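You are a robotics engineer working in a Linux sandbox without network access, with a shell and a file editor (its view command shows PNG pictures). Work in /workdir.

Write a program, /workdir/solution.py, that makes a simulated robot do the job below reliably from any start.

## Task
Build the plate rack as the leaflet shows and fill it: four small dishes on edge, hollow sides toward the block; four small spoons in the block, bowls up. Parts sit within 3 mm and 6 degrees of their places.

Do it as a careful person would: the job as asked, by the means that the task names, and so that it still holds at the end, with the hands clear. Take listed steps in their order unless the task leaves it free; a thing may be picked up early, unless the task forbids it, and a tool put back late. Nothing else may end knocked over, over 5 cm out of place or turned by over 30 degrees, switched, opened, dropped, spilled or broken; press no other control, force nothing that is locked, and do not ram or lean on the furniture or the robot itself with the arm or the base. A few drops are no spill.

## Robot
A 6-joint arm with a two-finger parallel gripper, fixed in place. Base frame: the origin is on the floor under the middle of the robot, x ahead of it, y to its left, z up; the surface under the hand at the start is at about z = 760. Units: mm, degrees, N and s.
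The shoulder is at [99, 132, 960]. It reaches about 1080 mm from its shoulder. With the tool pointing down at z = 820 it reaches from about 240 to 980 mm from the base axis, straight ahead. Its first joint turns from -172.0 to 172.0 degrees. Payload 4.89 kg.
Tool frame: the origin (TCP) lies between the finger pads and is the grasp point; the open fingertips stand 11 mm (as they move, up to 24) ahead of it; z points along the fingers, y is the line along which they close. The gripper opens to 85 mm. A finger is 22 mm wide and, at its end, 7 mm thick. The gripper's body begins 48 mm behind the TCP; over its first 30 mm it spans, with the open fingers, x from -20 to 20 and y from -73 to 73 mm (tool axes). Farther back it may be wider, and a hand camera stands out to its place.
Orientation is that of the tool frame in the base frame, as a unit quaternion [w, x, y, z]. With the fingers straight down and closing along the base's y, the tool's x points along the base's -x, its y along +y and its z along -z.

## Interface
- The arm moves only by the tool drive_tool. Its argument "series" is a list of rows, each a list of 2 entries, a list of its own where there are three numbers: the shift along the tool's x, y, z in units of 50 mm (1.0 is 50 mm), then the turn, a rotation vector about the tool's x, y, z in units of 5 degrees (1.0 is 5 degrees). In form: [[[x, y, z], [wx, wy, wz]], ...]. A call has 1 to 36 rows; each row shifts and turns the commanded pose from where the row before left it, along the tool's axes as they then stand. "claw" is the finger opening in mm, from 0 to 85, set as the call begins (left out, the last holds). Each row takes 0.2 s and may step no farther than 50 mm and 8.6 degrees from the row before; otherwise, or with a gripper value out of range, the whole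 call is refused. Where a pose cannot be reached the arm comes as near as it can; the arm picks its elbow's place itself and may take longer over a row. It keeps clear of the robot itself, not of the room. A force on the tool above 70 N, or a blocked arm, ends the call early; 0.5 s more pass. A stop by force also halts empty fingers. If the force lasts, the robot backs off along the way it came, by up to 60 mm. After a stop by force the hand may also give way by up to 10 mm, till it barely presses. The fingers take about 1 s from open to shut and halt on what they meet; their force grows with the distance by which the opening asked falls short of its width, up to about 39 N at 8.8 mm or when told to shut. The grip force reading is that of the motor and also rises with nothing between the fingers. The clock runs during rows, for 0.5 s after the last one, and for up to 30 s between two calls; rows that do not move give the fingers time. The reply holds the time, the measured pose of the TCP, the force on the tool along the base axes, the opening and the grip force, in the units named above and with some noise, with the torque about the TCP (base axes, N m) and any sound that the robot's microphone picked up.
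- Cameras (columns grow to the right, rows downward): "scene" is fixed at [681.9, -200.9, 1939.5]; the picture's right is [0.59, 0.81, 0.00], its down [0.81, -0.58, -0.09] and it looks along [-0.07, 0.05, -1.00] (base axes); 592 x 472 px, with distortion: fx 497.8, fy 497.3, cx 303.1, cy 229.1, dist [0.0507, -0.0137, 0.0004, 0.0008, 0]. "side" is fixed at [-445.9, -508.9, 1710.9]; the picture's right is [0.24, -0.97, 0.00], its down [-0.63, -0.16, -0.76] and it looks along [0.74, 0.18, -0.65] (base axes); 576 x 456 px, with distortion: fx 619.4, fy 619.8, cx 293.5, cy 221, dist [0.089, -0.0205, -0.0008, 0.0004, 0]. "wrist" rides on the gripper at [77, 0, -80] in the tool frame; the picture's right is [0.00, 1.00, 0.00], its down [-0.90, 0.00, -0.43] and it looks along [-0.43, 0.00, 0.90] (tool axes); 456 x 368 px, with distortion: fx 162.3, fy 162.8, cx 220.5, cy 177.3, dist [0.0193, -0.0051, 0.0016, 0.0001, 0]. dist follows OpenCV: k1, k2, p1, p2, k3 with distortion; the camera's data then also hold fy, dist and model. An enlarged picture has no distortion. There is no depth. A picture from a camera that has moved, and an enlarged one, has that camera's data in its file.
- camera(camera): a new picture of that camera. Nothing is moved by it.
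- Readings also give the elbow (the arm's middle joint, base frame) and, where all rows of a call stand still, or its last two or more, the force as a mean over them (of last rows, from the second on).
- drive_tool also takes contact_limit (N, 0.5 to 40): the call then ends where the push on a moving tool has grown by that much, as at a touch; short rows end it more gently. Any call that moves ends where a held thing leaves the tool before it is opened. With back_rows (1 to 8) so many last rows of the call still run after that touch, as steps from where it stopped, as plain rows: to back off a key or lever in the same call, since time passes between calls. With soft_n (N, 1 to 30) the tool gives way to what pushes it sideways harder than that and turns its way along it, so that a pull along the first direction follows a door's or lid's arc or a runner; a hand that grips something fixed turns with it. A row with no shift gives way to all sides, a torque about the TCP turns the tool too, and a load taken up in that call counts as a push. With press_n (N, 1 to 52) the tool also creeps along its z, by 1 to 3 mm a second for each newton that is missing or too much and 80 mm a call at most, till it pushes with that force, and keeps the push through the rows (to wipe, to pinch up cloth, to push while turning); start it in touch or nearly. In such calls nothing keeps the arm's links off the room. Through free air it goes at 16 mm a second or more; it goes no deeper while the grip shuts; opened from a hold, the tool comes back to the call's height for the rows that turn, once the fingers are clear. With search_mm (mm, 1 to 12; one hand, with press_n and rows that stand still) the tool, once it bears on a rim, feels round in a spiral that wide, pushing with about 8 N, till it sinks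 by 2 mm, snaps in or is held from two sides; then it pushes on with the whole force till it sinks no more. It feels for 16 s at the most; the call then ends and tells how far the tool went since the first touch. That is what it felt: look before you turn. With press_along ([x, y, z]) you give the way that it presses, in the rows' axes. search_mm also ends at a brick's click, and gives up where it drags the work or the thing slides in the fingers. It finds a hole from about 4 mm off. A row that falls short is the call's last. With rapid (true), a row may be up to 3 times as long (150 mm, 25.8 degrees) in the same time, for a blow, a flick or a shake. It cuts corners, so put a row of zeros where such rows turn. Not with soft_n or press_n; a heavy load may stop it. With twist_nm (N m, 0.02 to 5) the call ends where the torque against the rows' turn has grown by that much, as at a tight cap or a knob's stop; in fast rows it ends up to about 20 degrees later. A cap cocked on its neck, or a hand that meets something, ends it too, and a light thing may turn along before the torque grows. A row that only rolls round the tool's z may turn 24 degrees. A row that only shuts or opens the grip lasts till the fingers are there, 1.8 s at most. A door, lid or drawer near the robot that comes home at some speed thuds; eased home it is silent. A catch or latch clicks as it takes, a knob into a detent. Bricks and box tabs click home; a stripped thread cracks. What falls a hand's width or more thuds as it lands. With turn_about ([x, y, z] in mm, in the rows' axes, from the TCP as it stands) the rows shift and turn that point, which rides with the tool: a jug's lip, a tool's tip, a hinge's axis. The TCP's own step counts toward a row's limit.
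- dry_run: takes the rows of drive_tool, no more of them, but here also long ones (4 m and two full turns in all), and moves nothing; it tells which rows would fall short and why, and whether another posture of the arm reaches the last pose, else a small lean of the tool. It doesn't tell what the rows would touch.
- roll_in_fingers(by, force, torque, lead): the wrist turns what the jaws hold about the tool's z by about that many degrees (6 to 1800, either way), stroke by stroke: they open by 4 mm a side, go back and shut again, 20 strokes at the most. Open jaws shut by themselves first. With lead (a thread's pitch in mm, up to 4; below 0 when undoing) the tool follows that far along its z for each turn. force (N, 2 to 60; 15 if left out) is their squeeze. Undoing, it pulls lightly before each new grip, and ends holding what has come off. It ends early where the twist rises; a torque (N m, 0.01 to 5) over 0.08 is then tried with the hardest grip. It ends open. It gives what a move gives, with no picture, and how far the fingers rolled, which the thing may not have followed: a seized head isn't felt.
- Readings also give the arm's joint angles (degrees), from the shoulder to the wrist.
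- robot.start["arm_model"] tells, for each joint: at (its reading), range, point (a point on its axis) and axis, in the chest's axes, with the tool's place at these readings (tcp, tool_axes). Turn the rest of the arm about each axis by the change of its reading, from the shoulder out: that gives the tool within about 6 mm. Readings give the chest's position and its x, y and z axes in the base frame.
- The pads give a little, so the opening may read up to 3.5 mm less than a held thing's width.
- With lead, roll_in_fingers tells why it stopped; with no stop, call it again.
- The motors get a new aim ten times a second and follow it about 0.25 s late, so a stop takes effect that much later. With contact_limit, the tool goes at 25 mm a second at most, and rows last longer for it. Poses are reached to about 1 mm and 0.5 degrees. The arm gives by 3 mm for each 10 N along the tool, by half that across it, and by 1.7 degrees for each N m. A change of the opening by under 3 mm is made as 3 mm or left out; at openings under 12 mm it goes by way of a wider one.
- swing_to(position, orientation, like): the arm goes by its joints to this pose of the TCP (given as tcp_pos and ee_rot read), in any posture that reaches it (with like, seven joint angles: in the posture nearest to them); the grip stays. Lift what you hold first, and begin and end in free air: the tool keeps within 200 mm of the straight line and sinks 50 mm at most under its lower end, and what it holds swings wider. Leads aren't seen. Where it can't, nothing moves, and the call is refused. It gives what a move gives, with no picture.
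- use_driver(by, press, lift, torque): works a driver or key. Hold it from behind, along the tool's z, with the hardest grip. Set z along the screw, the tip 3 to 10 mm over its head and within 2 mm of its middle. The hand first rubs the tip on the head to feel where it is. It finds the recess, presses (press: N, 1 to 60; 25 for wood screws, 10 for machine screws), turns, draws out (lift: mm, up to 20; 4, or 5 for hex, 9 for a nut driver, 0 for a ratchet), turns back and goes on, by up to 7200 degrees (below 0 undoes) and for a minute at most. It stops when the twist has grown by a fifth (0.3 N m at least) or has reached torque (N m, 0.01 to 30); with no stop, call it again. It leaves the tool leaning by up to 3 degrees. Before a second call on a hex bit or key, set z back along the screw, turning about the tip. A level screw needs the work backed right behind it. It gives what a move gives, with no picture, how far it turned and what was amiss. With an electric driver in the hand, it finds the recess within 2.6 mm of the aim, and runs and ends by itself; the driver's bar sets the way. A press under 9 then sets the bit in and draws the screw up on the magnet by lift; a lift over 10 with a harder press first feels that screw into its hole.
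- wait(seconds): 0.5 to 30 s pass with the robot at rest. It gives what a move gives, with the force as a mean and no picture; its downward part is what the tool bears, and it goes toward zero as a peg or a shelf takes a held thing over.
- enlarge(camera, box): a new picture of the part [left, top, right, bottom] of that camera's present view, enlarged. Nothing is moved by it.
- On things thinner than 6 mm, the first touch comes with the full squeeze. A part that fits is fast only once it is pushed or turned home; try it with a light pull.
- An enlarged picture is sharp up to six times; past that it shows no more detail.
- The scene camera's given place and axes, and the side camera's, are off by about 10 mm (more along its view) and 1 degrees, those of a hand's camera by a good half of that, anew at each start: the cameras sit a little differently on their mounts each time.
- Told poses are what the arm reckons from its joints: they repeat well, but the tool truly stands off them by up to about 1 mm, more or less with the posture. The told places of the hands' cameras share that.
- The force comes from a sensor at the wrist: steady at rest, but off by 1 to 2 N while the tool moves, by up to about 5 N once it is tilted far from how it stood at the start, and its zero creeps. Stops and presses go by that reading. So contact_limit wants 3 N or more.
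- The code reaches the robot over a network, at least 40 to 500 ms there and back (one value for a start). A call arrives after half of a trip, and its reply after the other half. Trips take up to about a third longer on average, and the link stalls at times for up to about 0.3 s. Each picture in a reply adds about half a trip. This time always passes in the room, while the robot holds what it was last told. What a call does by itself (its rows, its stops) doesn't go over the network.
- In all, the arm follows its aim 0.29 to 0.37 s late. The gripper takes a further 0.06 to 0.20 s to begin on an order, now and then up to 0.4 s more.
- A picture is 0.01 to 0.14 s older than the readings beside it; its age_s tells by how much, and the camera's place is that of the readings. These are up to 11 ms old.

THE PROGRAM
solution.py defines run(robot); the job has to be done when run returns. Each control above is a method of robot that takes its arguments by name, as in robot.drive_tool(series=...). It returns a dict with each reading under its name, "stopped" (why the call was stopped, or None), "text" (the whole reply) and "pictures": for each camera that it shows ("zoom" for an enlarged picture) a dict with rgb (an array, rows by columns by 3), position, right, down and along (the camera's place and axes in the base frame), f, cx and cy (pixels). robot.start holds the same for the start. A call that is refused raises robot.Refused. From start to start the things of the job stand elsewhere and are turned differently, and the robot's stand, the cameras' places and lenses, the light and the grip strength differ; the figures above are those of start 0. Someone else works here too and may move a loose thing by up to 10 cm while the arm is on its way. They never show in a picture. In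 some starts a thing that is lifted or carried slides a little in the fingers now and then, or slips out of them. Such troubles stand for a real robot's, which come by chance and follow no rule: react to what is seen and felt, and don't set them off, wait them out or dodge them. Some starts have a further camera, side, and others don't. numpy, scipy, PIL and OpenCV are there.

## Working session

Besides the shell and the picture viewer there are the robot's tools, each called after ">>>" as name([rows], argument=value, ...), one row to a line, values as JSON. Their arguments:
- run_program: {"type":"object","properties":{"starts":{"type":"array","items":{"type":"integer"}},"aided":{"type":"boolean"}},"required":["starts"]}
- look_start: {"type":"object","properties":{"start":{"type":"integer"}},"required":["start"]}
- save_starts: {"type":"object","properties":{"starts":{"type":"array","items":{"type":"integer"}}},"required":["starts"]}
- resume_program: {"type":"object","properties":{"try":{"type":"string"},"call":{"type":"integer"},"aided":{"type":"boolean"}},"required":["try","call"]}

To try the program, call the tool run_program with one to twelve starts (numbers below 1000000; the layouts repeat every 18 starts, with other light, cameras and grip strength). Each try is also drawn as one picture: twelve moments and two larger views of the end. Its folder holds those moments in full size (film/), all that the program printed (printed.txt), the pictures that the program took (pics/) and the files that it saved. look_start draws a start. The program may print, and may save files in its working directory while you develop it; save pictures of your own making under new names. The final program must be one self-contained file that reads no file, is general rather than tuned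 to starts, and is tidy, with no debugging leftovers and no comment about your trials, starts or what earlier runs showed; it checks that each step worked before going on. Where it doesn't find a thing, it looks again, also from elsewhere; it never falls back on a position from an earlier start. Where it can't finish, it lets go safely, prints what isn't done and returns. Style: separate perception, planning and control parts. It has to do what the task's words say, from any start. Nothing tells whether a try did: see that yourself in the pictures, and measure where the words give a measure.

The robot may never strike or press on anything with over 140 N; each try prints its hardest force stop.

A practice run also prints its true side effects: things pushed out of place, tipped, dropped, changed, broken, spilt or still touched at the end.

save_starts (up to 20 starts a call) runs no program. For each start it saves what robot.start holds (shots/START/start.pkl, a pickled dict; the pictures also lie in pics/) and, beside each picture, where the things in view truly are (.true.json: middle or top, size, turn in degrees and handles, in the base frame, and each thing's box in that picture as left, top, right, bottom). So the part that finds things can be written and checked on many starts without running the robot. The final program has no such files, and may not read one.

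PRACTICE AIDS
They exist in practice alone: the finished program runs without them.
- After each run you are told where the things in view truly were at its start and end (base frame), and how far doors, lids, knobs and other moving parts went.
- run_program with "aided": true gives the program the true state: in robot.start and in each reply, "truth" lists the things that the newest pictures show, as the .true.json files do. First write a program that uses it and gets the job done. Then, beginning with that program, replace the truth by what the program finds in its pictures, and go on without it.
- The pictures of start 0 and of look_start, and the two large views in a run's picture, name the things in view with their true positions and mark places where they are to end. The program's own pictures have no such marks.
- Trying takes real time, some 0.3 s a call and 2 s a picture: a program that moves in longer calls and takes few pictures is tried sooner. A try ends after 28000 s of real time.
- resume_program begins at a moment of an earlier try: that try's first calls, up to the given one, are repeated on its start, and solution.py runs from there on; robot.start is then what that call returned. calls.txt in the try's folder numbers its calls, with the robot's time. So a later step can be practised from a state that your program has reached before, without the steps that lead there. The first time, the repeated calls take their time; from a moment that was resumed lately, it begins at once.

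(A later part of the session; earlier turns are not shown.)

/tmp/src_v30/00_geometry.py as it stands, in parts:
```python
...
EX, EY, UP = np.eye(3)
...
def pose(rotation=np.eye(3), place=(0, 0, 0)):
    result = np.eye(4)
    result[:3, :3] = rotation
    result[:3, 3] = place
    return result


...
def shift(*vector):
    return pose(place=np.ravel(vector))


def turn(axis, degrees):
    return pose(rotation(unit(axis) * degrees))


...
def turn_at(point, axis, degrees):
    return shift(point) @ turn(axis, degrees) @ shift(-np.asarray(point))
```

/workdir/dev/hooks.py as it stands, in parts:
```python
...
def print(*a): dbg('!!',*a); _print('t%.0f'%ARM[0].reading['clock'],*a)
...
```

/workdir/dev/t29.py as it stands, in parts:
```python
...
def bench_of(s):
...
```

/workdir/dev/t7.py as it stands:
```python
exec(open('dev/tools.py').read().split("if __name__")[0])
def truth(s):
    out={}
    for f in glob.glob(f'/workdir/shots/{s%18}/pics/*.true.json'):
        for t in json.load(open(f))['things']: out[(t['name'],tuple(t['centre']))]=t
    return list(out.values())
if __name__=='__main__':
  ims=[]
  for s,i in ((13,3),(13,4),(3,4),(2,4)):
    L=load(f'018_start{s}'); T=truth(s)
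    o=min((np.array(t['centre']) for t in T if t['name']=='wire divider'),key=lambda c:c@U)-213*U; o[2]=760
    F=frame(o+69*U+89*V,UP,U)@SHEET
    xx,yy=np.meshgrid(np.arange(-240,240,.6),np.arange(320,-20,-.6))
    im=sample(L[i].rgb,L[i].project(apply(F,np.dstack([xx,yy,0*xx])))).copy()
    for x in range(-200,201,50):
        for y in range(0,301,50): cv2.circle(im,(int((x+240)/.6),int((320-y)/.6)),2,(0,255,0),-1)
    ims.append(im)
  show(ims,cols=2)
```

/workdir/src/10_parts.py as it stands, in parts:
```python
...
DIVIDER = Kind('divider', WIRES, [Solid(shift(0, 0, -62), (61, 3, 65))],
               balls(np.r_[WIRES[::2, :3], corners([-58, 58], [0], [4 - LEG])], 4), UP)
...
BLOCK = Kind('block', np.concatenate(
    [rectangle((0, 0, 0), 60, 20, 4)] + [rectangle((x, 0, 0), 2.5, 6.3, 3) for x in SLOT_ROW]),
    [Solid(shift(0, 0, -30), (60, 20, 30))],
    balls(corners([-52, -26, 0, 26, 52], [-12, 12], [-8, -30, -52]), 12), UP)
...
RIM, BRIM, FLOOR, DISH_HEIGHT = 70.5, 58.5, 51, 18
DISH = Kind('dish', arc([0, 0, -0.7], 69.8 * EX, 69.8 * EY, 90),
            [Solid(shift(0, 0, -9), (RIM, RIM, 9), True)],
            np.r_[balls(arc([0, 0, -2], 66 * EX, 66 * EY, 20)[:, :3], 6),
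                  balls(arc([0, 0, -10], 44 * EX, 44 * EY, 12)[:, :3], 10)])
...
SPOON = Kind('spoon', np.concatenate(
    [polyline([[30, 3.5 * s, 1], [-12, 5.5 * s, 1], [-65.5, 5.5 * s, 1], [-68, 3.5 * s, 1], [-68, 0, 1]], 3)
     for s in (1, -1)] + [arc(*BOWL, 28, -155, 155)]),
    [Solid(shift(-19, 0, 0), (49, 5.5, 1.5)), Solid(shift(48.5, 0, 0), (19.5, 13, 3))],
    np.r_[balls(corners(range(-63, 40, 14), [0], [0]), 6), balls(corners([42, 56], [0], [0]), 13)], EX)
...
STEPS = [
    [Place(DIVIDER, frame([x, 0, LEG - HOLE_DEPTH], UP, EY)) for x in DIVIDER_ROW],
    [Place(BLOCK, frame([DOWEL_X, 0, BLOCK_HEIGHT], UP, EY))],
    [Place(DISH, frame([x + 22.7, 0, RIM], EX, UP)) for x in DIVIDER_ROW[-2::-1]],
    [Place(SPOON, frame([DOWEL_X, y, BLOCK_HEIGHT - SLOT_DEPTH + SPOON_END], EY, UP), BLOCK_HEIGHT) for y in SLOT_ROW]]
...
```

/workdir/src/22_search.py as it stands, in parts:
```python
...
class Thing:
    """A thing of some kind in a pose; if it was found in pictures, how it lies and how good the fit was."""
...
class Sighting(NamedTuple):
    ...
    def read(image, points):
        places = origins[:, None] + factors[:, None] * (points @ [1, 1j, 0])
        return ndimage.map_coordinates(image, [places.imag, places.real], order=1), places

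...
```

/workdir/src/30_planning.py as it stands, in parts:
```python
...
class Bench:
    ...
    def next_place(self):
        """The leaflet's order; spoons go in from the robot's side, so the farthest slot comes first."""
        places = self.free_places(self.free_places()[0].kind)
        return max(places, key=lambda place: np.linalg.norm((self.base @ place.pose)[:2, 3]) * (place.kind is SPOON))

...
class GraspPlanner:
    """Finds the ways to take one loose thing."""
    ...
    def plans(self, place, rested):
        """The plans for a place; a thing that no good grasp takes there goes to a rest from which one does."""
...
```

```bash
cd /workdir; cat > dev/t40.py <<'E'
exec(open('dev/t29.py').read().split("if __name__=='__main__':\n  print")[0])
def best(K,b,t,place):
    t0=time.time(); P=GraspPlanner(K,b,t).plans(place,False)
    return '%s %.0fs'%('%.0f%s/%d'%(P[0].merit,'' if P[0].direct else 'R',len(P)) if P else 'NONE',time.time()-t0)
for s in range(int(sys.argv[1]),18,4):
    K,b,o=bench_of(s); out=[]
    for p,t in zip(STEPS[0],sorted([t for t in b.loose if t.kind is DIVIDER],key=lambda t:t.pose[:3,3]@U)):
        out.append(best(K,b,t,p).split()[0]); b.built.append(p); b.loose.remove(t); b.vacated.append(t)
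    t=[t for t in b.loose if t.kind is BLOCK][0]; b.loose.remove(t); b.built.append(STEPS[1][0])
    D=sorted([t for t in b.loose if t.kind is DISH],key=lambda t:-t.pose[:3,3]@U); t=D[0]; out.append('| dish '+best(K,b,t,STEPS[2][0]))
    p0=t.pose
    for name,w in (('tilt30',shift(0,0,15)@p0@turn(V,30)),('tilt65',shift(0,0,40)@p0@turn(V,-65)),('in rack',b.base@STEPS[2][0].pose@turn_at([-RIM,0,0],EY,4))):
        t.pose=w; out.append(name+' '+best(K,b,t,STEPS[2][0]))
    for t,p in zip(D,STEPS[2]): b.loose.remove(t); b.built.append(p)
    S=sorted([t for t in b.loose if t.kind is SPOON],key=lambda t:t.pose[:3,3]@U); t=S[0]; b.vacated.append(Thing(SPOON,t.pose)); out.append('| spoon '+best(K,b,t,b.next_place())); p0=t.pose
    for name,w in (('rolled',shift(-30*U)@p0@turn(EX,60)),('table',shift(o+180*U-130*V+2*UP)@turn(UP,40*s)),('on base',b.base@shift(135,0,2)@turn(UP,90)),('in slot',b.base@b.next_place().pose)):
        t.pose=w; out.append(name+' '+best(K,b,t,b.next_place()))
    print(s,*out,flush=True)
E
(python3 dev/t40.py 0 > /tmp/o1 2>&1 & python3 dev/t40.py 1 > /tmp/o2 2>&1; wait); cat /tmp/o1 /tmp/o2
```

```text
/workdir/src/00_geometry.py:28: RuntimeWarning: invalid value encountered in divide
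  return vector / np.linalg.norm(vector, axis=-1, keepdims=True)
0 22/53 18/48 18/49 18/40 18/64 | dish 20/8 0s tilt30 33/17 0s tilt65 35/24 0s in rack 37/19 0s | spoon 23/4 0s rolled 20R/18 0s table 19R/15 0s on base -7R/2 0s in slot 28/4 0s
4 24/41 18/37 18/45 18/45 18/65 | dish 20/10 0s tilt30 33/15 0s tilt65 35/21 0s in rack 37/17 0s | spoon 23/3 0s rolled 21R/18 0s table 21/4 0s on base -7R/2 0s in slot 28/4 0s
8 21/77 18/68 18/48 18/37 17/44 | dish 4/3 0s tilt30 33/17 0s tilt65 34/36 0s in rack 36/28 0s | spoon 23/4 0s rolled 20R/18 0s table 20R/11 0s on base -7R/1 0s in slot 28/4 0s
12 23/54 18/68 18/76 18/62 18/71 | dish 11/3 0s tilt30 33/13 0s tilt65 34/18 0s in rack 37/19 0s | spoon 22/4 0s rolled 19R/18 0s table 16R/16 0s on base -8R/2 0s in slot 28/4 0s
16 24/47 18/37 18/49 18/49 18/65 | dish 12/2 0s tilt30 32/6 0s tilt65 32/10 0s in rack 37/18 0s | spoon 23/3 0s rolled 21R/18 0s table 16/3 0s on base -7R/2 0s in slot 28/4 0s
/workdir/src/00_geometry.py:28: RuntimeWarning: invalid value encountered in divide
  return vector / np.linalg.norm(vector, axis=-1, keepdims=True)
1 23/45 17/36 17/47 17/47 17/70 | dish 20/16 0s tilt30 33/44 0s tilt65 35/53 0s in rack 37/28 0s | spoon 22/4 0s rolled 20R/18 0s table 18R/18 0s on base -8R/2 0s in slot 28/4 0s
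5 24/41 18/34 18/45 18/43 18/59 | dish 12/2 0s tilt30 27/5 0s tilt65 32/10 0s in rack 37/17 0s | spoon 23/3 0s rolled 20R/18 0s table 22/4 0s on base -7R/1 0s in slot 28/4 0s
9 24/37 18/35 18/40 18/34 18/48 | dish 20/10 0s tilt30 33/14 0s tilt65 35/22 0s in rack 37/16 0s | spoon 23/4 0s rolled 20R/18 0s table 19R/15 0s on base -7R/1 0s in slot 28/4 0s
13 22/57 17/51 17/43 17/33 17/41 | dish 8/2 0s tilt30 32/16 0s tilt65 34/36 0s in rack 36/25 0s | spoon 23/4 0s rolled 20R/18 0s table 21/4 0s on base -7R/1 0s in slot 28/4 0s
17 24/40 18/50 18/64 18/62 18/72 | dish 20/8 0s tilt30 33/25 0s tilt65 35/22 0s in rack 37/19 0s | spoon 22/4 0s rolled 20R/18 0s table 20R/16 0s on base -8R/2 0s in slot 28/4 0s
```

```bash
cd /workdir; wc -l src/*.py; cat src/00_geometry.py src/10_parts.py src/15_hand.py
```

```text
  117 src/00_geometry.py
  196 src/10_parts.py
   27 src/15_hand.py
  171 src/20_perception.py
  280 src/22_search.py
  430 src/30_planning.py
  152 src/40_control.py
  203 src/50_scout.py
  216 src/60_build.py
 1792 total
"""Builds the plate rack of the leaflet and fills it with four dishes and four spoons.

Lengths are in mm, angles in degrees, forces in N.  A pose is a 4 x 4 matrix; without
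further words it is given in the robot's base frame.
"""
import itertools
from functools import cached_property
from typing import Callable, NamedTuple

import cv2
import numpy as np
from scipy import fft, ndimage
from scipy.optimize import least_squares
from scipy.spatial.distance import cdist
from scipy.spatial.transform import Rotation

TABLE, BOARD = 760, 8   # the height of the table, and that of the boards which may lie on it

# ----------------------------------------------------------------------------------------
# Geometry
# ----------------------------------------------------------------------------------------

EX, EY, UP = np.eye(3)


def unit(vector):
    vector = np.asarray(vector, float)
    return vector / np.linalg.norm(vector, axis=-1, keepdims=True)


def pose(rotation=np.eye(3), place=(0, 0, 0)):
    result = np.eye(4)
    result[:3, :3] = rotation
    result[:3, 3] = place
    return result


def rotation(vector):
    """The matrix of a rotation vector in degrees."""
    return cv2.Rodrigues(np.radians(np.asarray(vector, float)))[0]


def rotation_vector(matrix):
    return Rotation.from_matrix(matrix[:3, :3]).as_rotvec(degrees=True)


def shift(*vector):
    return pose(place=np.ravel(vector))


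def turn(axis, degrees):
    return pose(rotation(unit(axis) * degrees))


def nudge(six):
    """The pose of three shifts and a rotation vector."""
    return pose(rotation(six[3:]), six[:3])


def inverse(a):
    return pose(a[:3, :3].T, -a[:3, :3].T @ a[:3, 3])


def apply(a, points):
    return np.asarray(points, float) @ a[:3, :3].T + a[:3, 3]


def frame(place, z, x):
    """A pose whose z axis is z and whose x axis is as near to x as can be."""
    z = unit(z)
    x = unit(np.asarray(x, float) - z * np.dot(x, z))
    return pose(np.c_[x, np.cross(z, x), z], place)


def heading(degrees):
    return np.array([np.cos(np.radians(degrees)), np.sin(np.radians(degrees)), 0.0])


def bearing(vector):
    return np.degrees(np.arctan2(vector[1], vector[0]))


def level(vector):
    return unit([vector[0], vector[1], 0.0])


def angle_between(a, b):
    return np.degrees(np.arccos(np.clip(np.dot(unit(a), unit(b)), -1, 1)))


def apart(a, b):
    """The distance and the angle between two poses."""
    return np.linalg.norm(a[:3, 3] - b[:3, 3]), np.linalg.norm(rotation_vector(inverse(a) @ b))


def blend(a, b, share):
    spin = rotation_vector(inverse(a) @ b)
    return pose(a[:3, :3] @ rotation(spin * share), a[:3, 3] + share * (b[:3, 3] - a[:3, 3]))


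def corners(*ranges):
    return np.array(list(itertools.product(*ranges)), float)


def line(a, b, step, spin):
    """Poses from a to b that are at most this step and this turn apart."""
    distance, angle = apart(a, b)
    count = int(max(1, np.ceil(distance / step), np.ceil(angle / spin)))
    return [blend(a, b, (i + 1) / count) for i in range(count)]


def lines(poses, step, spin):
    return [between for a, b in zip(poses, poses[1:]) for between in line(a, b, step, spin)]


def turn_at(point, axis, degrees):
    return shift(point) @ turn(axis, degrees) @ shift(-np.asarray(point))


# ----------------------------------------------------------------------------------------
# The parts: their outlines, their bulk and their places on the rack
# ----------------------------------------------------------------------------------------
# An outline has one row for each spot on an edge: place, direction, and a wire's radius.


def polyline(points, step, radius=0.0, closed=False):
    points, rows = np.asarray(points, float), []
    for a, b in zip(points, np.roll(points, -1, 0) if closed else points[1:]):
        count = max(1, round(np.linalg.norm(b - a) / step))
        rows += [np.r_[a + (b - a) * (i + 0.5) / count, unit(b - a), radius] for i in range(count)]
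    return np.array(rows)


def arc(centre, first, second, count, begin=0, end=360, radius=0.0):
    """Part of the ellipse with the half axes first and second."""
    angles = np.radians(begin + (np.arange(count) + 0.5) / count * (end - begin))[:, None]
    cos, sin = np.cos(angles), np.sin(angles)
    return np.c_[centre + cos * first + sin * second, unit(cos * second - sin * first), np.full(count, radius)]


def rectangle(centre, half_x, half_y, step):
    signs = np.array([[-1, -1, 0], [1, -1, 0], [1, 1, 0], [-1, 1, 0]])
    return polyline(centre + signs * [half_x, half_y, 0], step, closed=True)


def moved_outline(a, rows):
    return np.c_[apply(a, rows[:, :3]), rows[:, 3:6] @ a[:3, :3].T, rows[:, 6]]


def balls(points, radius):
    return np.c_[points, np.full(len(points), float(radius))]


def beads(a, b, count, radius):
    return balls(np.linspace(a, b, count), radius)


def moved_balls(a, spheres):
    return np.c_[apply(a, spheres[:, :3]), spheres[:, 3]]


class Solid(NamedTuple):
    """A box, or a cylinder about z if it is a disc."""
    pose: np.ndarray
    half: tuple
    disc: bool = False


def distances(spheres, solids):
    """How far each ball is from the nearest solid."""
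    if not solids:
        return np.full(len(spheres), np.inf)
    poses = np.array([solid.pose for solid in solids])
    half = np.array([solid.half for solid in solids], float)
    discs = np.array([solid.disc for solid in solids])
    local = np.abs((spheres[:, :3] - poses[:, None, :3, 3]) @ poses[:, :3, :3])
    local[discs, :, 0] = np.hypot(local[discs, :, 0], local[discs, :, 1])
    local[discs, :, 1] = 0
    beyond = local - half[:, None]
    gaps = np.linalg.norm(np.maximum(beyond, 0), axis=2) + np.minimum(beyond.max(2), 0)
    return gaps.min(0) - spheres[:, 3]


class Kind:
    """A kind of thing: its outline, solids for when it stands, and balls for when it is carried."""

    def __init__(self, name, outline, solids, spheres=None, twin=None):
        self.name, self.outline, self.solids, self.balls = name, outline, solids, spheres
        self.twins = [np.eye(4)] if twin is None else [np.eye(4), turn(twin, 180)]
        self.middle = (outline[:, :3].min(0) + outline[:, :3].max(0)) / 2
        self.normal = np.linalg.svd(outline[:, :3] - outline[:, :3].mean(0), full_matrices=False)[2][2]

    def hull(self, where, margin=0.0):
        """The corners of a box round a thing of this kind."""
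        points = self.outline[:, :3]
        return apply(where, corners(*zip(points.min(0) - margin, points.max(0) + margin)))

    def bulk(self, where):
        return [solid._replace(pose=where @ solid.pose) for solid in self.solids]

    def lowest(self, where):
        return min(solid.pose[2, 3] - np.abs(solid.pose[2, :3]) @ solid.half for solid in self.bulk(where))


# The base: origin in the middle of its top, x toward the dowels.
BASE_HEIGHT, HOLE_Y, HOLE_RADIUS, HOLE_DEPTH = 20, 58, 3.2, 14
DOWEL_X, DOWEL_Y, DOWEL_HEIGHT = 90, 35, 12
DIVIDER_ROW = (-125, -95, -65, -35, -5)
HOLES = corners(DIVIDER_ROW, [-HOLE_Y, HOLE_Y], [0])
BASE = Kind('base', rectangle((0, 0, 0), 150, 75, 7), [Solid(shift(0, 0, -10), (150, 75, 10))]
            + [Solid(shift(DOWEL_X, y, 6), (4, 4, 6), True) for y in (-DOWEL_Y, DOWEL_Y)], twin=UP)


def base_silhouette(eye):
    """The base's outline from an eye given in its axes: where a side shows, its lower edge."""
    rows = BASE.outline.copy()
    rows[((eye - rows[:, :3]) * np.cross(rows[:, 3:6], UP)).sum(1) > 0, 2] -= BASE_HEIGHT
    return rows


# A divider: origin in the middle of its top bar, x along the bar, legs down.
WIRE, LEG, CROSSBAR = 2.8, 127, 78
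WIRES = np.r_[
    polyline([[-48, 0, 0], [48, 0, 0]], 5, WIRE),
    polyline([[-54, 0, -CROSSBAR], [54, 0, -CROSSBAR]], 6, WIRE),
    polyline([[-58, 0, -11], [-58, 0, 5 - LEG]], 6, WIRE),
    polyline([[58, 0, -11], [58, 0, 5 - LEG]], 6, WIRE),
    arc([48, 0, -10], 10 * EX, 10 * UP, 3, 0, 90, WIRE),
    arc([-48, 0, -10], 10 * EX, 10 * UP, 3, 90, 180, WIRE)]
DIVIDER = Kind('divider', WIRES, [Solid(shift(0, 0, -62), (61, 3, 65))],
               balls(np.r_[WIRES[::2, :3], corners([-58, 58], [0], [4 - LEG])], 4), UP)
SOCKETS = Solid(shift(0, 0, -118), (70, 18, 10))

# The block: origin in the middle of its top, x along its row of slots.
BLOCK_HEIGHT, SLOT_DEPTH = 60, 44
SLOT_ROW = (-45, -15, 15, 45)
BLOCK = Kind('block', np.concatenate(
    [rectangle((0, 0, 0), 60, 20, 4)] + [rectangle((x, 0, 0), 2.5, 6.3, 3) for x in SLOT_ROW]),
    [Solid(shift(0, 0, -30), (60, 20, 30))],
    balls(corners([-52, -26, 0, 26, 52], [-12, 12], [-8, -30, -52]), 12), UP)

# A dish: origin in the middle of its rim, z out of the hollow.
RIM, BRIM, FLOOR, DISH_HEIGHT = 70.5, 58.5, 51, 18
DISH = Kind('dish', arc([0, 0, -0.7], 69.8 * EX, 69.8 * EY, 90),
            [Solid(shift(0, 0, -9), (RIM, RIM, 9), True)],
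            np.r_[balls(arc([0, 0, -2], 66 * EX, 66 * EY, 20)[:, :3], 6),
                  balls(arc([0, 0, -10], 44 * EX, 44 * EY, 12)[:, :3], 10)])


def dish_profile(eye):
    """What shows of a dish from an eye in its rim's plane, given in its axes: its wall's sides and its floor."""
    facing, half = bearing(eye), np.degrees(np.arccos(BRIM / np.hypot(*eye[:2])))
    walls = [polyline([BRIM * heading(degrees) - 1.5 * UP, FLOOR * heading(degrees) - DISH_HEIGHT * UP], 1.5)[1:-1]
             for degrees in (facing - half, facing + half)]
    return np.concatenate(walls + [arc(-DISH_HEIGHT * UP, FLOOR * EX, FLOOR * EY, 24, facing - half + 12, facing + half - 12)])


# A spoon: origin in its middle, x toward the bowl, z across its flat.
SPOON_END, BOWL = 68, ([47.7, 0, 1.1], 20.4 * EX, 13.1 * EY)
SPOON = Kind('spoon', np.concatenate(
    [polyline([[30, 3.5 * s, 1], [-12, 5.5 * s, 1], [-65.5, 5.5 * s, 1], [-68, 3.5 * s, 1], [-68, 0, 1]], 3)
     for s in (1, -1)] + [arc(*BOWL, 28, -155, 155)]),
    [Solid(shift(-19, 0, 0), (49, 5.5, 1.5)), Solid(shift(48.5, 0, 0), (19.5, 13, 3))],
    np.r_[balls(corners(range(-63, 40, 14), [0], [0]), 6), balls(corners([42, 56], [0], [0]), 13)], EX)

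# What shows of a spoon between the fingers: the handle's two ends and the shoulders of the bowl.
HELD_SPOON = np.concatenate(
    [polyline(np.multiply(points, [1, side, 1]), step) for side in (1, -1) for points, step in (
        ([[-36, 5.5, 1], [-65.5, 5.5, 1]], 2), ([[-68, 3.5, 1], [-68, 0, 1]], 0.8),
        ([[10, 4.45, 1], [26, 3.7, 1]], 2), ([[30, 2.5, 1], [30, 0, 1]], 0.8))]
    + [arc(*BOWL, 4, *ends) for ends in ((143, 160), (-160, -143))])

STEEL = (DIVIDER, DISH, SPOON)

# The leaflet on its stand: origin in the middle of its foot, x to its right, y toward its back.
# Its outline is the boldest of its print: the base in the plan view and in the six pictures.
SHEET, LEAFLET_HEIGHT = turn(EX, 60), 266
PICTURED_BASES = ((-138.5, 171, 1), (-38, 150.5, 1), (63, 158, 1), (163.5, 149.5, 1), (-139, 25, 1), (-7.5, 19, 1.5))
LEAFLET = Kind('leaflet', moved_outline(SHEET, np.concatenate(
    [rectangle((126, 70.3, 0), 25.8, 51.6, 6)]
    + [polyline([x, y, 0] + size * np.array([[-57.7, 33, 0], [0, 0, 0], [33.5, 14.2, 0]]), 6)
       for x, y, size in PICTURED_BASES])),
    [Solid(SHEET @ shift(0, 154, -3), (214, 154, 6)), Solid(shift(0, 170, 110), (210, 40, 110))])


class Place:
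    """Where on the base the leaflet wants a part, and the height below which it is hidden there."""

    def __init__(self, kind, where, sunk=0):
        self.kind, self.pose, self.sunk = kind, where, sunk


# The leaflet's steps, in their order.
STEPS = [
    [Place(DIVIDER, frame([x, 0, LEG - HOLE_DEPTH], UP, EY)) for x in DIVIDER_ROW],
    [Place(BLOCK, frame([DOWEL_X, 0, BLOCK_HEIGHT], UP, EY))],
    [Place(DISH, frame([x + 22.7, 0, RIM], EX, UP)) for x in DIVIDER_ROW[-2::-1]],
    [Place(SPOON, frame([DOWEL_X, y, BLOCK_HEIGHT - SLOT_DEPTH + SPOON_END], EY, UP), BLOCK_HEIGHT) for y in SLOT_ROW]]
PLACES = [place for step in STEPS for place in step]


def above(height, where, rows):
    """The rows of an outline that lie above a height when it has that pose."""
    return rows[apply(where, rows[:, :3])[:, 2] > height]


def rack_outline(built, eye):
    """What shows well of the rack from an eye given in the base's axes: base, free holes and block."""
    parts = [base_silhouette(eye)]
    for place in STEPS[0]:
        if place not in built:
            parts += [arc([place.pose[0, 3], y, 0], HOLE_RADIUS * EX, HOLE_RADIUS * EY, 8) for y in (-HOLE_Y, HOLE_Y)]
    return np.concatenate(parts + [moved_outline(place.pose, BLOCK.outline) for place in built if place.kind is BLOCK])


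# ----------------------------------------------------------------------------------------
# The hand, in the tool's axes
# ----------------------------------------------------------------------------------------

FINGER_WIDTH, FINGER_THICKNESS = 22, 7
TOOL_DOWN = pose(np.diag([-1.0, 1.0, -1.0]))
HAND_CAMERA = frame([77, 0, -80], [-0.4305, 0, 0.9026], EY)
PALM = np.r_[beads([0, 0, -262], [0, 0, -92], 8, 43),
             beads([0, -48, -66], [0, 48, -66], 7, 23),
             beads([0, -22, -38], [0, 22, -38], 3, 17),
             beads([45, 0, -118], [80, 0, -92], 2, 32)]


def fingertip(opening):
    """How far the fingertips stand ahead of the tool's origin: they swing on links."""
    return np.sqrt(57.5 ** 2 - (opening / 2 - 5.6) ** 2) - 32.9


def fingers(opening):
    return balls(corners([-5, 5], [-opening / 2 - 5, opening / 2 + 5], fingertip(opening) - np.arange(8, 50, 12)), 8.5)


def finger_corners(opening):
    outside = opening / 2 + FINGER_THICKNESS
    return corners([-FINGER_WIDTH / 2, FINGER_WIDTH / 2], [-outside, outside], [fingertip(opening)])
```

```bash
cd /workdir; cat src/30_planning.py
```

```text
# ----------------------------------------------------------------------------------------
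# Planning: the arm's postures, what is in its way, routes and grasps
# ----------------------------------------------------------------------------------------


class Posture(NamedTuple):
    angles: np.ndarray      # the first joint, the wrist's pitch and roll, and the last joint
    limbs: np.ndarray       # balls that cover the arm
    spare: float            # the angle that is left to the nearest limit


class Kinematics:
    """The arm with its elbow up, from the model that the robot gives of itself."""

    def __init__(self, start):
        model = start['arm_model']
        chest = pose(np.array(start['chest axes']).T, start['chest position'])
        self.foot, shoulder, _, elbow, forearm, link, wrist = apply(chest, model['point'])
        left = chest[:3, :3] @ model['axis'][1]
        self.shoulder_side, self.elbow_side, self.wrist_side = np.array([shoulder, elbow, wrist]) @ left - self.foot @ left
        self.upper_arm = np.linalg.norm(np.cross(elbow - shoulder, left))
        self.forearm = np.linalg.norm(np.cross(forearm - elbow, left))
        pointing = chest[:3, :3] @ model['axis'][6]
        self.link = np.linalg.norm(np.cross(wrist - link, pointing))
        self.hand = (apply(chest, model['tcp']) - link) @ pointing
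        self.low, self.high = np.delete(np.array(model['range']), 2, 0).T
        self.stand = [Solid(shift(self.foot - 50 * UP), (72, 72, 120), True),
                      Solid(shift(self.foot - [110, 0, 260]), (210, 130, 100))]

    @staticmethod
    def attitude(angles):
        swing, pitch, roll, spin = angles
        return turn(UP, swing) @ turn(EY, -pitch) @ turn(EX, roll) @ TOOL_DOWN @ turn(UP, spin)

    def posture(self, tool):
        """The arm's posture at a pose of the tool, or None if that is out of its range."""
        x, z = tool[:3, 0], tool[:3, 2]
        wrist = tool[:3, 3] - self.hand * z - self.foot
        reach = np.hypot(wrist[0], wrist[1])
        if reach < self.wrist_side + 40:
            return None
        swing = bearing(wrist) - np.degrees(np.arcsin(self.wrist_side / reach))
        ahead, left = heading(swing), heading(swing + 90)
        roll = np.degrees(np.arcsin(np.clip(z @ left, -1, 1)))
        if abs(roll) > 80:
            return None
        link = unit(np.cross(z, left))
        pitch = bearing([link @ ahead, link[2]])
        spin = bearing([-link @ x, np.cross(link, z) @ x])
        joint = wrist - self.link * link
        span = np.hypot(joint @ ahead, joint[2])
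        bend = (span ** 2 - self.upper_arm ** 2 - self.forearm ** 2) / (2 * self.upper_arm * self.forearm)
        if abs(bend) >= 1:
            return None
        bend = np.arccos(bend)
        lean = np.arctan2(joint @ ahead, joint[2]) - np.arctan2(np.sin(bend), self.upper_arm / self.forearm + np.cos(bend))
        joints = np.array([swing, np.degrees(lean), np.degrees(bend), np.degrees(lean + bend) + pitch, 90 + roll, spin])
        spare = min(*joints - self.low, *self.high - joints, joints[2] - 11, 75 - abs(roll))
        if spare < -3:
            return None
        elbow = self.upper_arm * (np.sin(lean) * ahead + np.cos(lean) * UP)
        end = joint - (self.wrist_side - self.elbow_side) * left
        limbs = np.r_[beads(self.shoulder_side * left, elbow + self.shoulder_side * left, 9, 55),
                      beads(elbow + self.elbow_side * left, end, 11, 43),
                      beads(end - 22 * left, joint, 5, 44),
                      beads(joint - 22 * link, wrist, 4, 44)]
        return Posture(np.array([swing, pitch, roll, spin]), moved_balls(shift(self.foot), limbs), spare)


def gap_between(first, second):
    apart_by = np.linalg.norm(first[:, None, :3] - second[None, :, :3], axis=2)
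    return (apart_by - first[:, None, 3] - second[None, :, 3]).min()


class Planner:
    """Judges poses and finds routes among the solids that it is given, for the arm and its load."""

    def __init__(self, kinematics, solids, load=None):
        self.kinematics, self.solids, self.load = kinematics, solids, load

    def clearance(self, tool, extras=None):
        """The least gap that the arm leaves, with further balls that ride with the tool.

        A joint's limit counts like a thing in the way.  The load's gap counts twice, so that it is carried low.
        """
        posture = self.kinematics.posture(tool)
        if posture is None:
            return -np.inf
        limbs = posture.limbs
        hand = moved_balls(tool, PALM if extras is None else np.r_[PALM, extras])
        gaps = [distances(np.r_[limbs[9:], hand], self.solids).min(),
                distances(np.r_[limbs[16:], hand], self.kinematics.stand).min(),
                gap_between(limbs[:20], hand[3:]),
                gap_between(limbs[:9], np.r_[limbs[24:], hand[:3]]) + 10,
                8 * (posture.spare - 4)]
        if self.load:
            carried = moved_balls(tool @ self.load.pose, self.load.kind.balls)
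            gaps += [2 * distances(carried, self.solids + self.kinematics.stand).min(), gap_between(limbs[:20], carried)]
        return min(gaps)

    def lifted(self, tool, height):
        """The pose raised to the height, and drawn in toward the robot as far as its reach demands."""
        raised = shift(0, 0, max(height - tool[2, 3], 0)) @ tool
        for back in range(0, 300, 15) if height > tool[2, 3] else []:
            choice = shift(-back * level(tool[:3, 3] - self.kinematics.foot)) @ raised
            posture = self.kinematics.posture(choice)
            if posture and posture.spare > 7:
                return choice
        return raised

    def path(self, start, goal, height, bulge):
        """Poses that rise to the height, cross while the wrist turns, and sink, with eased corners."""
        ends = [self.kinematics.posture(tool) for tool in (start, goal)]
        a, b = start[:3, 3], goal[:3, 3]
        spin = apart(start, goal)[1] if None in ends else np.abs(ends[1].angles - ends[0].angles)[1:].sum()
        over_a, over_b = (self.lifted(tool, height)[:3, 3] for tool in (start, goal))
        middle = (over_a + over_b) / 2 + bulge * level(a + b)
        keys = np.c_[[a, over_a, middle, over_b, b], [0, 0, 0.5, 1, 1]]
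        steps = np.diff(keys, axis=0)
        times = np.r_[0, np.cumsum(np.maximum(np.linalg.norm(steps[:, :3], axis=1) / 38, steps[:, 3] * spin / 6))]
        marks = np.linspace(0, times[-1], int(np.ceil(times[-1])) + 1)
        keys = np.array([np.interp(marks, times + 1e-9 * np.arange(5), column) for column in keys.T]).T
        keys = ndimage.convolve1d(np.r_[keys, keys[-1:]], [0.25, 0.5, 0.25], axis=0, mode='nearest')
        poses = []
        for *place, share in keys:
            attitude = blend(start, goal, share) if None in ends else \
                self.kinematics.attitude((1 - share) * ends[0].angles + share * ends[1].angles)
            poses.append(pose(attitude[:3, :3], place))
        return poses

    def routes(self, start, goal, extras):
        """Free routes between two poses, the short and roomy ones first."""
        limits = [max(self.clearance(tool, extras), -60) for tool in (start, goal)]
        if limits[1] < -2:
            return
        top = max(start[2, 3], goal[2, 3])
        shapes = [(-np.inf, 0)] + [(top + rise, bulge) for bulge in (0, -90, 90) for rise in (0, 20, 45, 80, 130, 200, 300)]
        tight = []
        for shape in shapes:
            poses = self.path(start, goal, *shape)
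            checked = poses + [blend(a, b, 0.5) for a, b in zip([start] + poses, poses)]
            wanted = np.full(len(checked), 30.0)
            for end, limit in zip((start, goal), limits):
                aside = [np.hypot(*(tool - end)[:2, 3]) + 2 * apart(end, tool)[1] for tool in checked]
                wanted = np.minimum(wanted, limit + np.array(aside) / 4 - 2)
            gaps = np.array([self.clearance(tool, extras) for tool in checked])
            if np.all(gaps >= wanted):
                yield poses
            elif np.all(gaps >= np.minimum(wanted, 10)):
                tight.append((np.min(gaps - wanted), poses))
        for _, poses in sorted(tight, key=lambda entry: -entry[0]):
            yield poses

    def viewpoints(self, mount, target, distance, count, extras):
        """Sets of poses that see the target from so many sides, the nearest and most upright first."""
        slants = [(0, 0)] + [(degrees, way) for degrees in (20, 40) for way in range(0, 360, 45)]
        wishes = sorted(itertools.product((0, 180, 45, -45, 90, -90, 135, -135), slants),
                        key=lambda wish: min(abs(wish[0]), 190 - abs(wish[0])) + 3 * wish[1][0])
        for further, (spin, (degrees, way)) in itertools.product((0, 80, 170), wishes):
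            middle = turn(heading(way), degrees) @ frame([0, 0, 0], -UP, -level(target)) @ turn(UP, spin)
            tools = [view_pose(mount, target, distance + further, middle @ turn(heading(360 * side / count), 14))
                     for side in range(count)]
            if all(self.clearance(tool, extras) > 22 for tool in tools):
                yield tools

    def vantages(self, mount, target, distance, azimuth, extras):
        """Poses that look down on the target at a slant, from about that direction."""
        for slant, aside, spin in itertools.product((45, 35, 25), (0, 12, -12), (0, 180, 60, -60, 120, -120)):
            way = heading(azimuth + aside)
            attitude = turn(np.cross(UP, way), slant) @ frame([0, 0, 0], -UP, -way) @ turn(UP, spin)
            tool = view_pose(mount, target, distance, attitude)
            if self.clearance(tool, extras) > 22:
                yield tool

    def circuit(self, mount, target, distance, extras):
        """Poses that see the target from all round, with the hand turned in different ways."""
        for index, spin in enumerate((-80, 0, 0, 80, 150)):
            upright = frame([0, 0, 0], -UP, -level(target)) @ turn(UP, spin)
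            for tilt, aside in itertools.product((25, 12), (0, 40, -40, 80, -80, 120, -120)):
                attitude = turn(heading(bearing(target) + 144 * index + aside), tilt) @ upright
                tool = view_pose(mount, target, distance, attitude)
                if self.clearance(tool, extras) > 22:
                    yield tool
                    break


def view_pose(mount, target, distance, attitude):
    """The tool's pose that shows the target clear of the fingers, along the attitude's z."""
    axes = (attitude @ turn(EY, 6))[:3, :3]
    return pose(axes, target - distance * attitude[:3, 2] - axes @ mount[:3, 3])


class Bench:
    """What is known of the table: the base with the parts on it, the leaflet, and the loose things."""

    def __init__(self):
        self.table, self.base, self.leaflet = TABLE, None, None
        self.built, self.loose, self.row = [], [], [-350, 350]
        self.vacated, self.phantoms, self.failed_grasps = [], [], []

    def free_places(self, kind=None):
        return [place for place in PLACES if kind in (None, place.kind) and place not in self.built]

    def next_place(self):
        """The leaflet's order; spoons go in from the robot's side, so the farthest slot comes first."""
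        places = self.free_places(self.free_places()[0].kind)
        return max(places, key=lambda place: np.linalg.norm((self.base @ place.pose)[:2, 3]) * (place.kind is SPOON))

    def rack(self):
        return [Thing(BASE, self.base)] + [Thing(place.kind, self.base @ place.pose) for place in self.built]

    def doubts(self, thing):
        """How often a near look showed no such thing there."""
        return sum(other.kind is thing.kind and apart(other.pose, thing.pose)[0] < 20 for other in self.phantoms)

    def lacks(self, kind):
        return sum(thing.kind is kind and not self.doubts(thing) for thing in self.loose) < len(self.free_places(kind))

    def known(self):
        return self.rack() + [Thing(LEAFLET, self.leaflet)] + self.loose

    def admit(self, things):
        """Takes up those of the things, which are of one kind, that are likeliest to be real and meant for the rack."""
        for thing in sorted(things, key=lambda thing: thing.lie.least - thing.quality + 0.2 * self.doubts(thing)):
            aside, behind, _ = apply(inverse(self.leaflet), thing.points.mean(0))
            wanted = sum(other.kind is thing.kind for other in self.loose) <= len(self.free_places(thing.kind))
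            if wanted and thing.quality > thing.lie.least and behind < 250 and not thing.clashes(self.known()):
                self.loose.append(thing)
                self.row.append(aside)

    def things(self, without=None):
        """The solids of all that stands up from the table."""
        if self.leaflet is None:
            return [Solid(shift(0, 0, self.table), (3000, 3000, LEAFLET_HEIGHT + 10))]
        return self.outskirts() + bulk_of(thing for thing in self.known() if thing is not without)

    def outskirts(self):
        """The table behind the leaflet and beyond the ends of the row of parts counts as cluttered."""
        return [Solid(self.leaflet @ shift(x, y, 0), (500, 500, LEAFLET_HEIGHT))
                for x, y in ((min(self.row) - 650, 470), (max(self.row) + 615, 470), (0, 790))]

    def solids(self, without=None):
        boards = Solid(shift(0, 0, self.table + BOARD - 100), (3000, 3000, 100))
        sockets = [SOCKETS._replace(pose=thing.pose @ SOCKETS.pose) for thing in self.vacated if thing.kind is DIVIDER]
        return [boards] + sockets + self.things(without)


class Grasp(NamedTuple):
    """The tool's pose on a thing, the thing's pose in the tool once it is lifted, and what speaks against it."""
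    tool: np.ndarray
    held: np.ndarray
    opening: float
    cost: float
    slack: float = 3    # how far short of that pose the hand may be stopped
    nips: tuple = ()    # the openings through which the fingers shut while it begins to rise
    rough: bool = False  # whether it is left to chance how the thing sits in the fingers


def firm_grasp(tool, *details):
    return Grasp(tool, inverse(tool), *details)


def divider_grasps(where):
    """On the top bar, leaning so that the camera sees the legs from the side; one that lies flat is pinched from above."""
    def on_bar(spot, lean, pitch, way, depth):
        return shift(spot) @ turn(EX, lean) @ frame([0, 0, 0], -UP, way) @ turn(EY, pitch) @ shift(0, 0, depth - fingertip(0))

    for side, way in itertools.product((1, -1), (EX, -EX)):
        for pitch in (0, 20, -20):
            yield firm_grasp(on_bar([0, 0, 0], 24 * side, pitch, way, 18), 20, abs(pitch) / 3)
        for x, lean in itertools.product((0, 28, -28), (35, 45, 55, 65, 75)):
            yield firm_grasp(on_bar([x, 0, 0], lean * side, 0, way, 16), 16, lean / 5 + abs(x) / 7, 9)
        for x, z, lean in itertools.product((0, 28, -28), (0, -CROSSBAR), range(50, 131, 10)):
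            tool = on_bar([x, 0, z], lean * side, 0, way, 8)
            slant = angle_between((where @ tool)[:3, 2], -UP)
            if slant < 25:
                yield firm_grasp(tool, 16, (8 if z else 45) + slant / 2 + abs(x) / 7, 6.3)


def divider_rests(bench):
    """Flat on the base with the top bar jutting out over an edge, where a finger can get under it."""
    edges = [([x, 75 * side, WIRE], side * EY) for x in (80, 50, 20, -10, -40, -70) for side in (1, -1)]
    edges += [([150 * side, 0, WIRE], side * EX) for side in (1, -1)]
    return [frame(edge + 33 * outward, outward, np.cross(outward, UP)) for edge, outward in edges]


def spoon_rests(bench):
    """Where spoons were laid out."""
    return [inverse(bench.base) @ thing.pose for thing in bench.vacated if thing.kind is SPOON]


def block_grasps(where):
    for pitch, offset, way in itertools.product((0, 20, -20), (0, 25, -25), (EX, -EX)):
        tool = frame([offset, 0, -4], -UP, way) @ turn(EY, pitch)
        yield firm_grasp(tool, 58, abs(pitch) / 4 + abs(offset) / 4)


def dish_grasps(where, opening=16):
    """On the brim, which turns flat to the pads; where the dish lies flat, leaning outward with one finger low under it."""
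    for tilt, direction, side in itertools.product((48, 70, 90), range(0, 360, 12), (1, -1)):
        sin, cos, outward = np.sin(np.radians(tilt)), np.cos(np.radians(tilt)), heading(direction)
        along, across = -(sin * outward + cos * UP), cos * outward - sin * UP
        middle, depth = ((RIM + BRIM) * cos + 1.5 * sin) / 2, (90 - tilt) / 7.5 - BRIM * sin - 0.5
        tool = frame(middle * across + (depth - fingertip(opening)) * along, along, side * np.cross(across, along))
        held = frame([0, -side, fingertip(2) + BRIM + 0.5], -side * EY, -UP)
        slant = angle_between((where @ tool)[:3, 2], -UP)
        if slant < 62:
            cost = abs(tilt - angle_between(where[:3, 2], UP) - 48) / 4 - 20 * (where[2, :3] @ outward)
            yield Grasp(tool, held, opening, cost, 3.5, (7.5, 4.4) if tilt < 60 else ())


def spoon_grasps(where, opening=19):
    """On the edges of the handle, leaning over the bowl; else a pinch from above, however it is rolled."""
    def on_handle(x, tilt, way):
        along = rotation(EY * tilt) @ -UP
        corner = FINGER_WIDTH / 2 * abs(along[0])
        height = min(1, corner - 5)
        return frame([x, 0, height] - fingertip(opening) * along, along, way), (height - corner - 1.5) / along[2]

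    for twin, tilt in itertools.product(SPOON.twins, (50, 55, 45, 60)):
        if abs(where[2, 1]) < 0.4 and (where @ twin)[2, 2] > -0.2:
            tool, slack = on_handle(-19, tilt, UP)
            yield firm_grasp(twin @ tool, opening, abs(tilt - 50) / 2, slack)
    unrolled = inverse(where) @ frame(where[:3, 3], UP - where[2, 0] * where[:3, 0], where[:3, 0])
    for x, tilt, way in itertools.product((-19, -48, 8), (0, 25, -25), (EX, -EX)):
        tool, slack = on_handle(x, tilt, way)
        cost = 8 + abs(tilt) / 4 + abs(x + 10) / 8
        yield Grasp(unrolled @ tool, inverse(tool), opening, cost, slack + 5 * abs(where[2, 1]), rough=True)


class Handling(NamedTuple):
    """How a kind of part is taken and set down."""
    grasps: Callable
    width: tuple        # the least and greatest opening at which the fingers hold it
    play: tuple         # how far it may sit off in the fingers: shifts and turns in its own axes
    hover: float        # the height above its place at which it is clear of the rack
    way_in: tuple       # steps from there to just over its seat: along the base, and up
    push: float         # the force with which it may be pushed in
    search: float       # how far round the hand may feel for its seat
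    short: float        # how far above its place the hand has to stop
    slack: float        # how much higher still it may be let go
    release: float      # the opening that lets it go
    lift: float = 35    # how far it is raised before it is carried
    rests: Callable = None  # gives poses, in the base's axes, in which it can be laid down to be taken anew


HANDLING = {
    DIVIDER: Handling(divider_grasps, (4, 7.5), play=(2, 0.4, 1, 2, 1, 0.2), hover=30, way_in=((0, HOLE_DEPTH + 4),),
                      push=8, search=2.5, short=-3, slack=7, release=14, rests=divider_rests),
    BLOCK: Handling(block_grasps, (37.5, 42), play=(2, 0.3, 1, 0.3, 2, 0.2), hover=30, way_in=((0, DOWEL_HEIGHT + 4),),
                    push=8, search=2.5, short=-3, slack=4.5, release=60),
    DISH: Handling(dish_grasps, (1.2, 3.5), play=(0, 0, 0.3, 0.5, 0.5, 2),
                   hover=135, way_in=((-6.7, 128), (-6.7, 108.5), (3.8, 108), (3.3, 14), (0, 12)),
                   push=8, search=0, short=-4, slack=16, release=12.5, lift=85),
    SPOON: Handling(spoon_grasps, (8.5, 12.5), play=(2, 0.3, 0.3, 0.5, 2, 0.5), hover=70, way_in=((0, SLOT_DEPTH + 4),),
                    push=4, search=0, short=4, slack=6, release=19, rests=spoon_rests)}


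class Plan(NamedTuple):
    """A grasp, the motions that raise the thing, and the pose on the base to which it goes: its place, or else a rest."""
    merit: float
    grasp: Grasp
    way_up: list
    goal: np.ndarray
    direct: bool


def way_up(kind, where, direct):
    """A lying divider would turn in the fingers, so on the way to its place it is first tipped up on its legs."""
    slant, motions = angle_between(where[:3, 2], UP), [np.eye(4)]
    if kind is DIVIDER and direct and slant > 30:
        motions = [shift(0, 0, 3) @ turn_at(apply(where, -LEG * UP), np.cross(where[:3, 2], UP), degrees)
                   for degrees in np.linspace(0, slant - 25, 6)[1:]]
    return motions + [shift(0, 0, 25) @ motions[-1]]


class GraspPlanner:
    """Finds the ways to take one loose thing."""

    def __init__(self, kinematics, bench, thing):
        self.kinematics, self.bench, self.thing, self.kind = kinematics, bench, thing, thing.kind
        self.planner, self.others = Planner(kinematics, bench.solids(thing)), bench.things(thing)

    def room_to_take(self, where, grasp, motions):
        tool, clearance = where @ grasp.tool, self.planner.clearance
        shallow = tool @ shift(0, 0, -grasp.slack)
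        if apply(shallow, finger_corners(grasp.opening))[:, 2].min() < min(self.bench.table + BOARD, self.kind.lowest(where)) - 1:
            return -np.inf
        return min(clearance(tool) + 8, clearance(tool @ shift(0, 0, -40)), clearance(shift(0, 0, 105) @ motions[-1] @ tool),
                   *(clearance(motion @ tool) + 8 for motion in motions[2:-1:2]),
                   2 * distances(moved_balls(shallow, fingers(grasp.opening)), self.others).min() + 16)

    def room_to_set(self, tool, grasp):
        clearance = self.planner.clearance
        return min(clearance(shift(0, 0, 20) @ tool, fingers(grasp.opening)) + 10, clearance(tool) + 8,
                   clearance(tool @ shift(0, 0, -30)) + 25, clearance(shift(0, 0, 130) @ tool))

    def between(self, where, goals, direct):
        """The plans that bring the thing from a pose to one of the goals, the best first; each goal comes with its cost."""
        plans, motions = [], way_up(self.kind, where, direct)
        for grasp in HANDLING[self.kind].grasps(where) if goals else []:
            if direct and grasp.rough:
                continue
            taking, room = where @ grasp.tool, self.room_to_take(where, grasp, motions)
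            failures = sum(np.max(apart(taking, tool) / np.array([25, 8])) < 1 for tool in self.bench.failed_grasps)
            for (cost, goal), twin in itertools.product(goals if room > 4 else [], self.kind.twins):
                setting = self.bench.base @ goal @ twin @ inverse(grasp.held)
                least = min(room, self.room_to_set(setting, grasp), 28)
                if least > 4:
                    first, last = (self.kinematics.posture(tool).angles[1:] for tool in (taking, setting))
                    effort = np.abs(last - first).sum() / 50 + (abs(first[2]) + abs(last[2])) / 100
                    plans.append(Plan(least - effort - cost - grasp.cost - 12 * failures, grasp, motions, goal @ twin, direct))
        return sorted(plans, key=lambda plan: -plan.merit)

    def gap(self, goal, solids):
        return distances(moved_balls(self.bench.base @ goal, self.kind.balls), solids).min()

    def plans(self, place, rested):
        """The plans for a place; a thing that no good grasp takes there goes to a rest from which one does."""
        loose = bulk_of(thing for thing in self.bench.loose if thing is not self.thing)
        goals, rests = [(0, place.pose)] if self.gap(place.pose, loose) > 0 else [], HANDLING[self.kind].rests
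        plans = self.between(self.thing.pose, goals, True)
        if not rests or plans and plans[0].merit > (-25 if rested else -5):
            return plans
        onward = [(15 - plan.merit, rest) for rest in rests(self.bench) if self.gap(shift(0, 0, 5) @ rest, self.others) > 3
                  for plan in self.between(self.bench.base @ rest, goals, True)[:1]]
        plans += self.between(self.thing.pose, sorted(onward, key=lambda entry: entry[0])[:4], False)
        return sorted(plans, key=lambda plan: -plan.merit)
```

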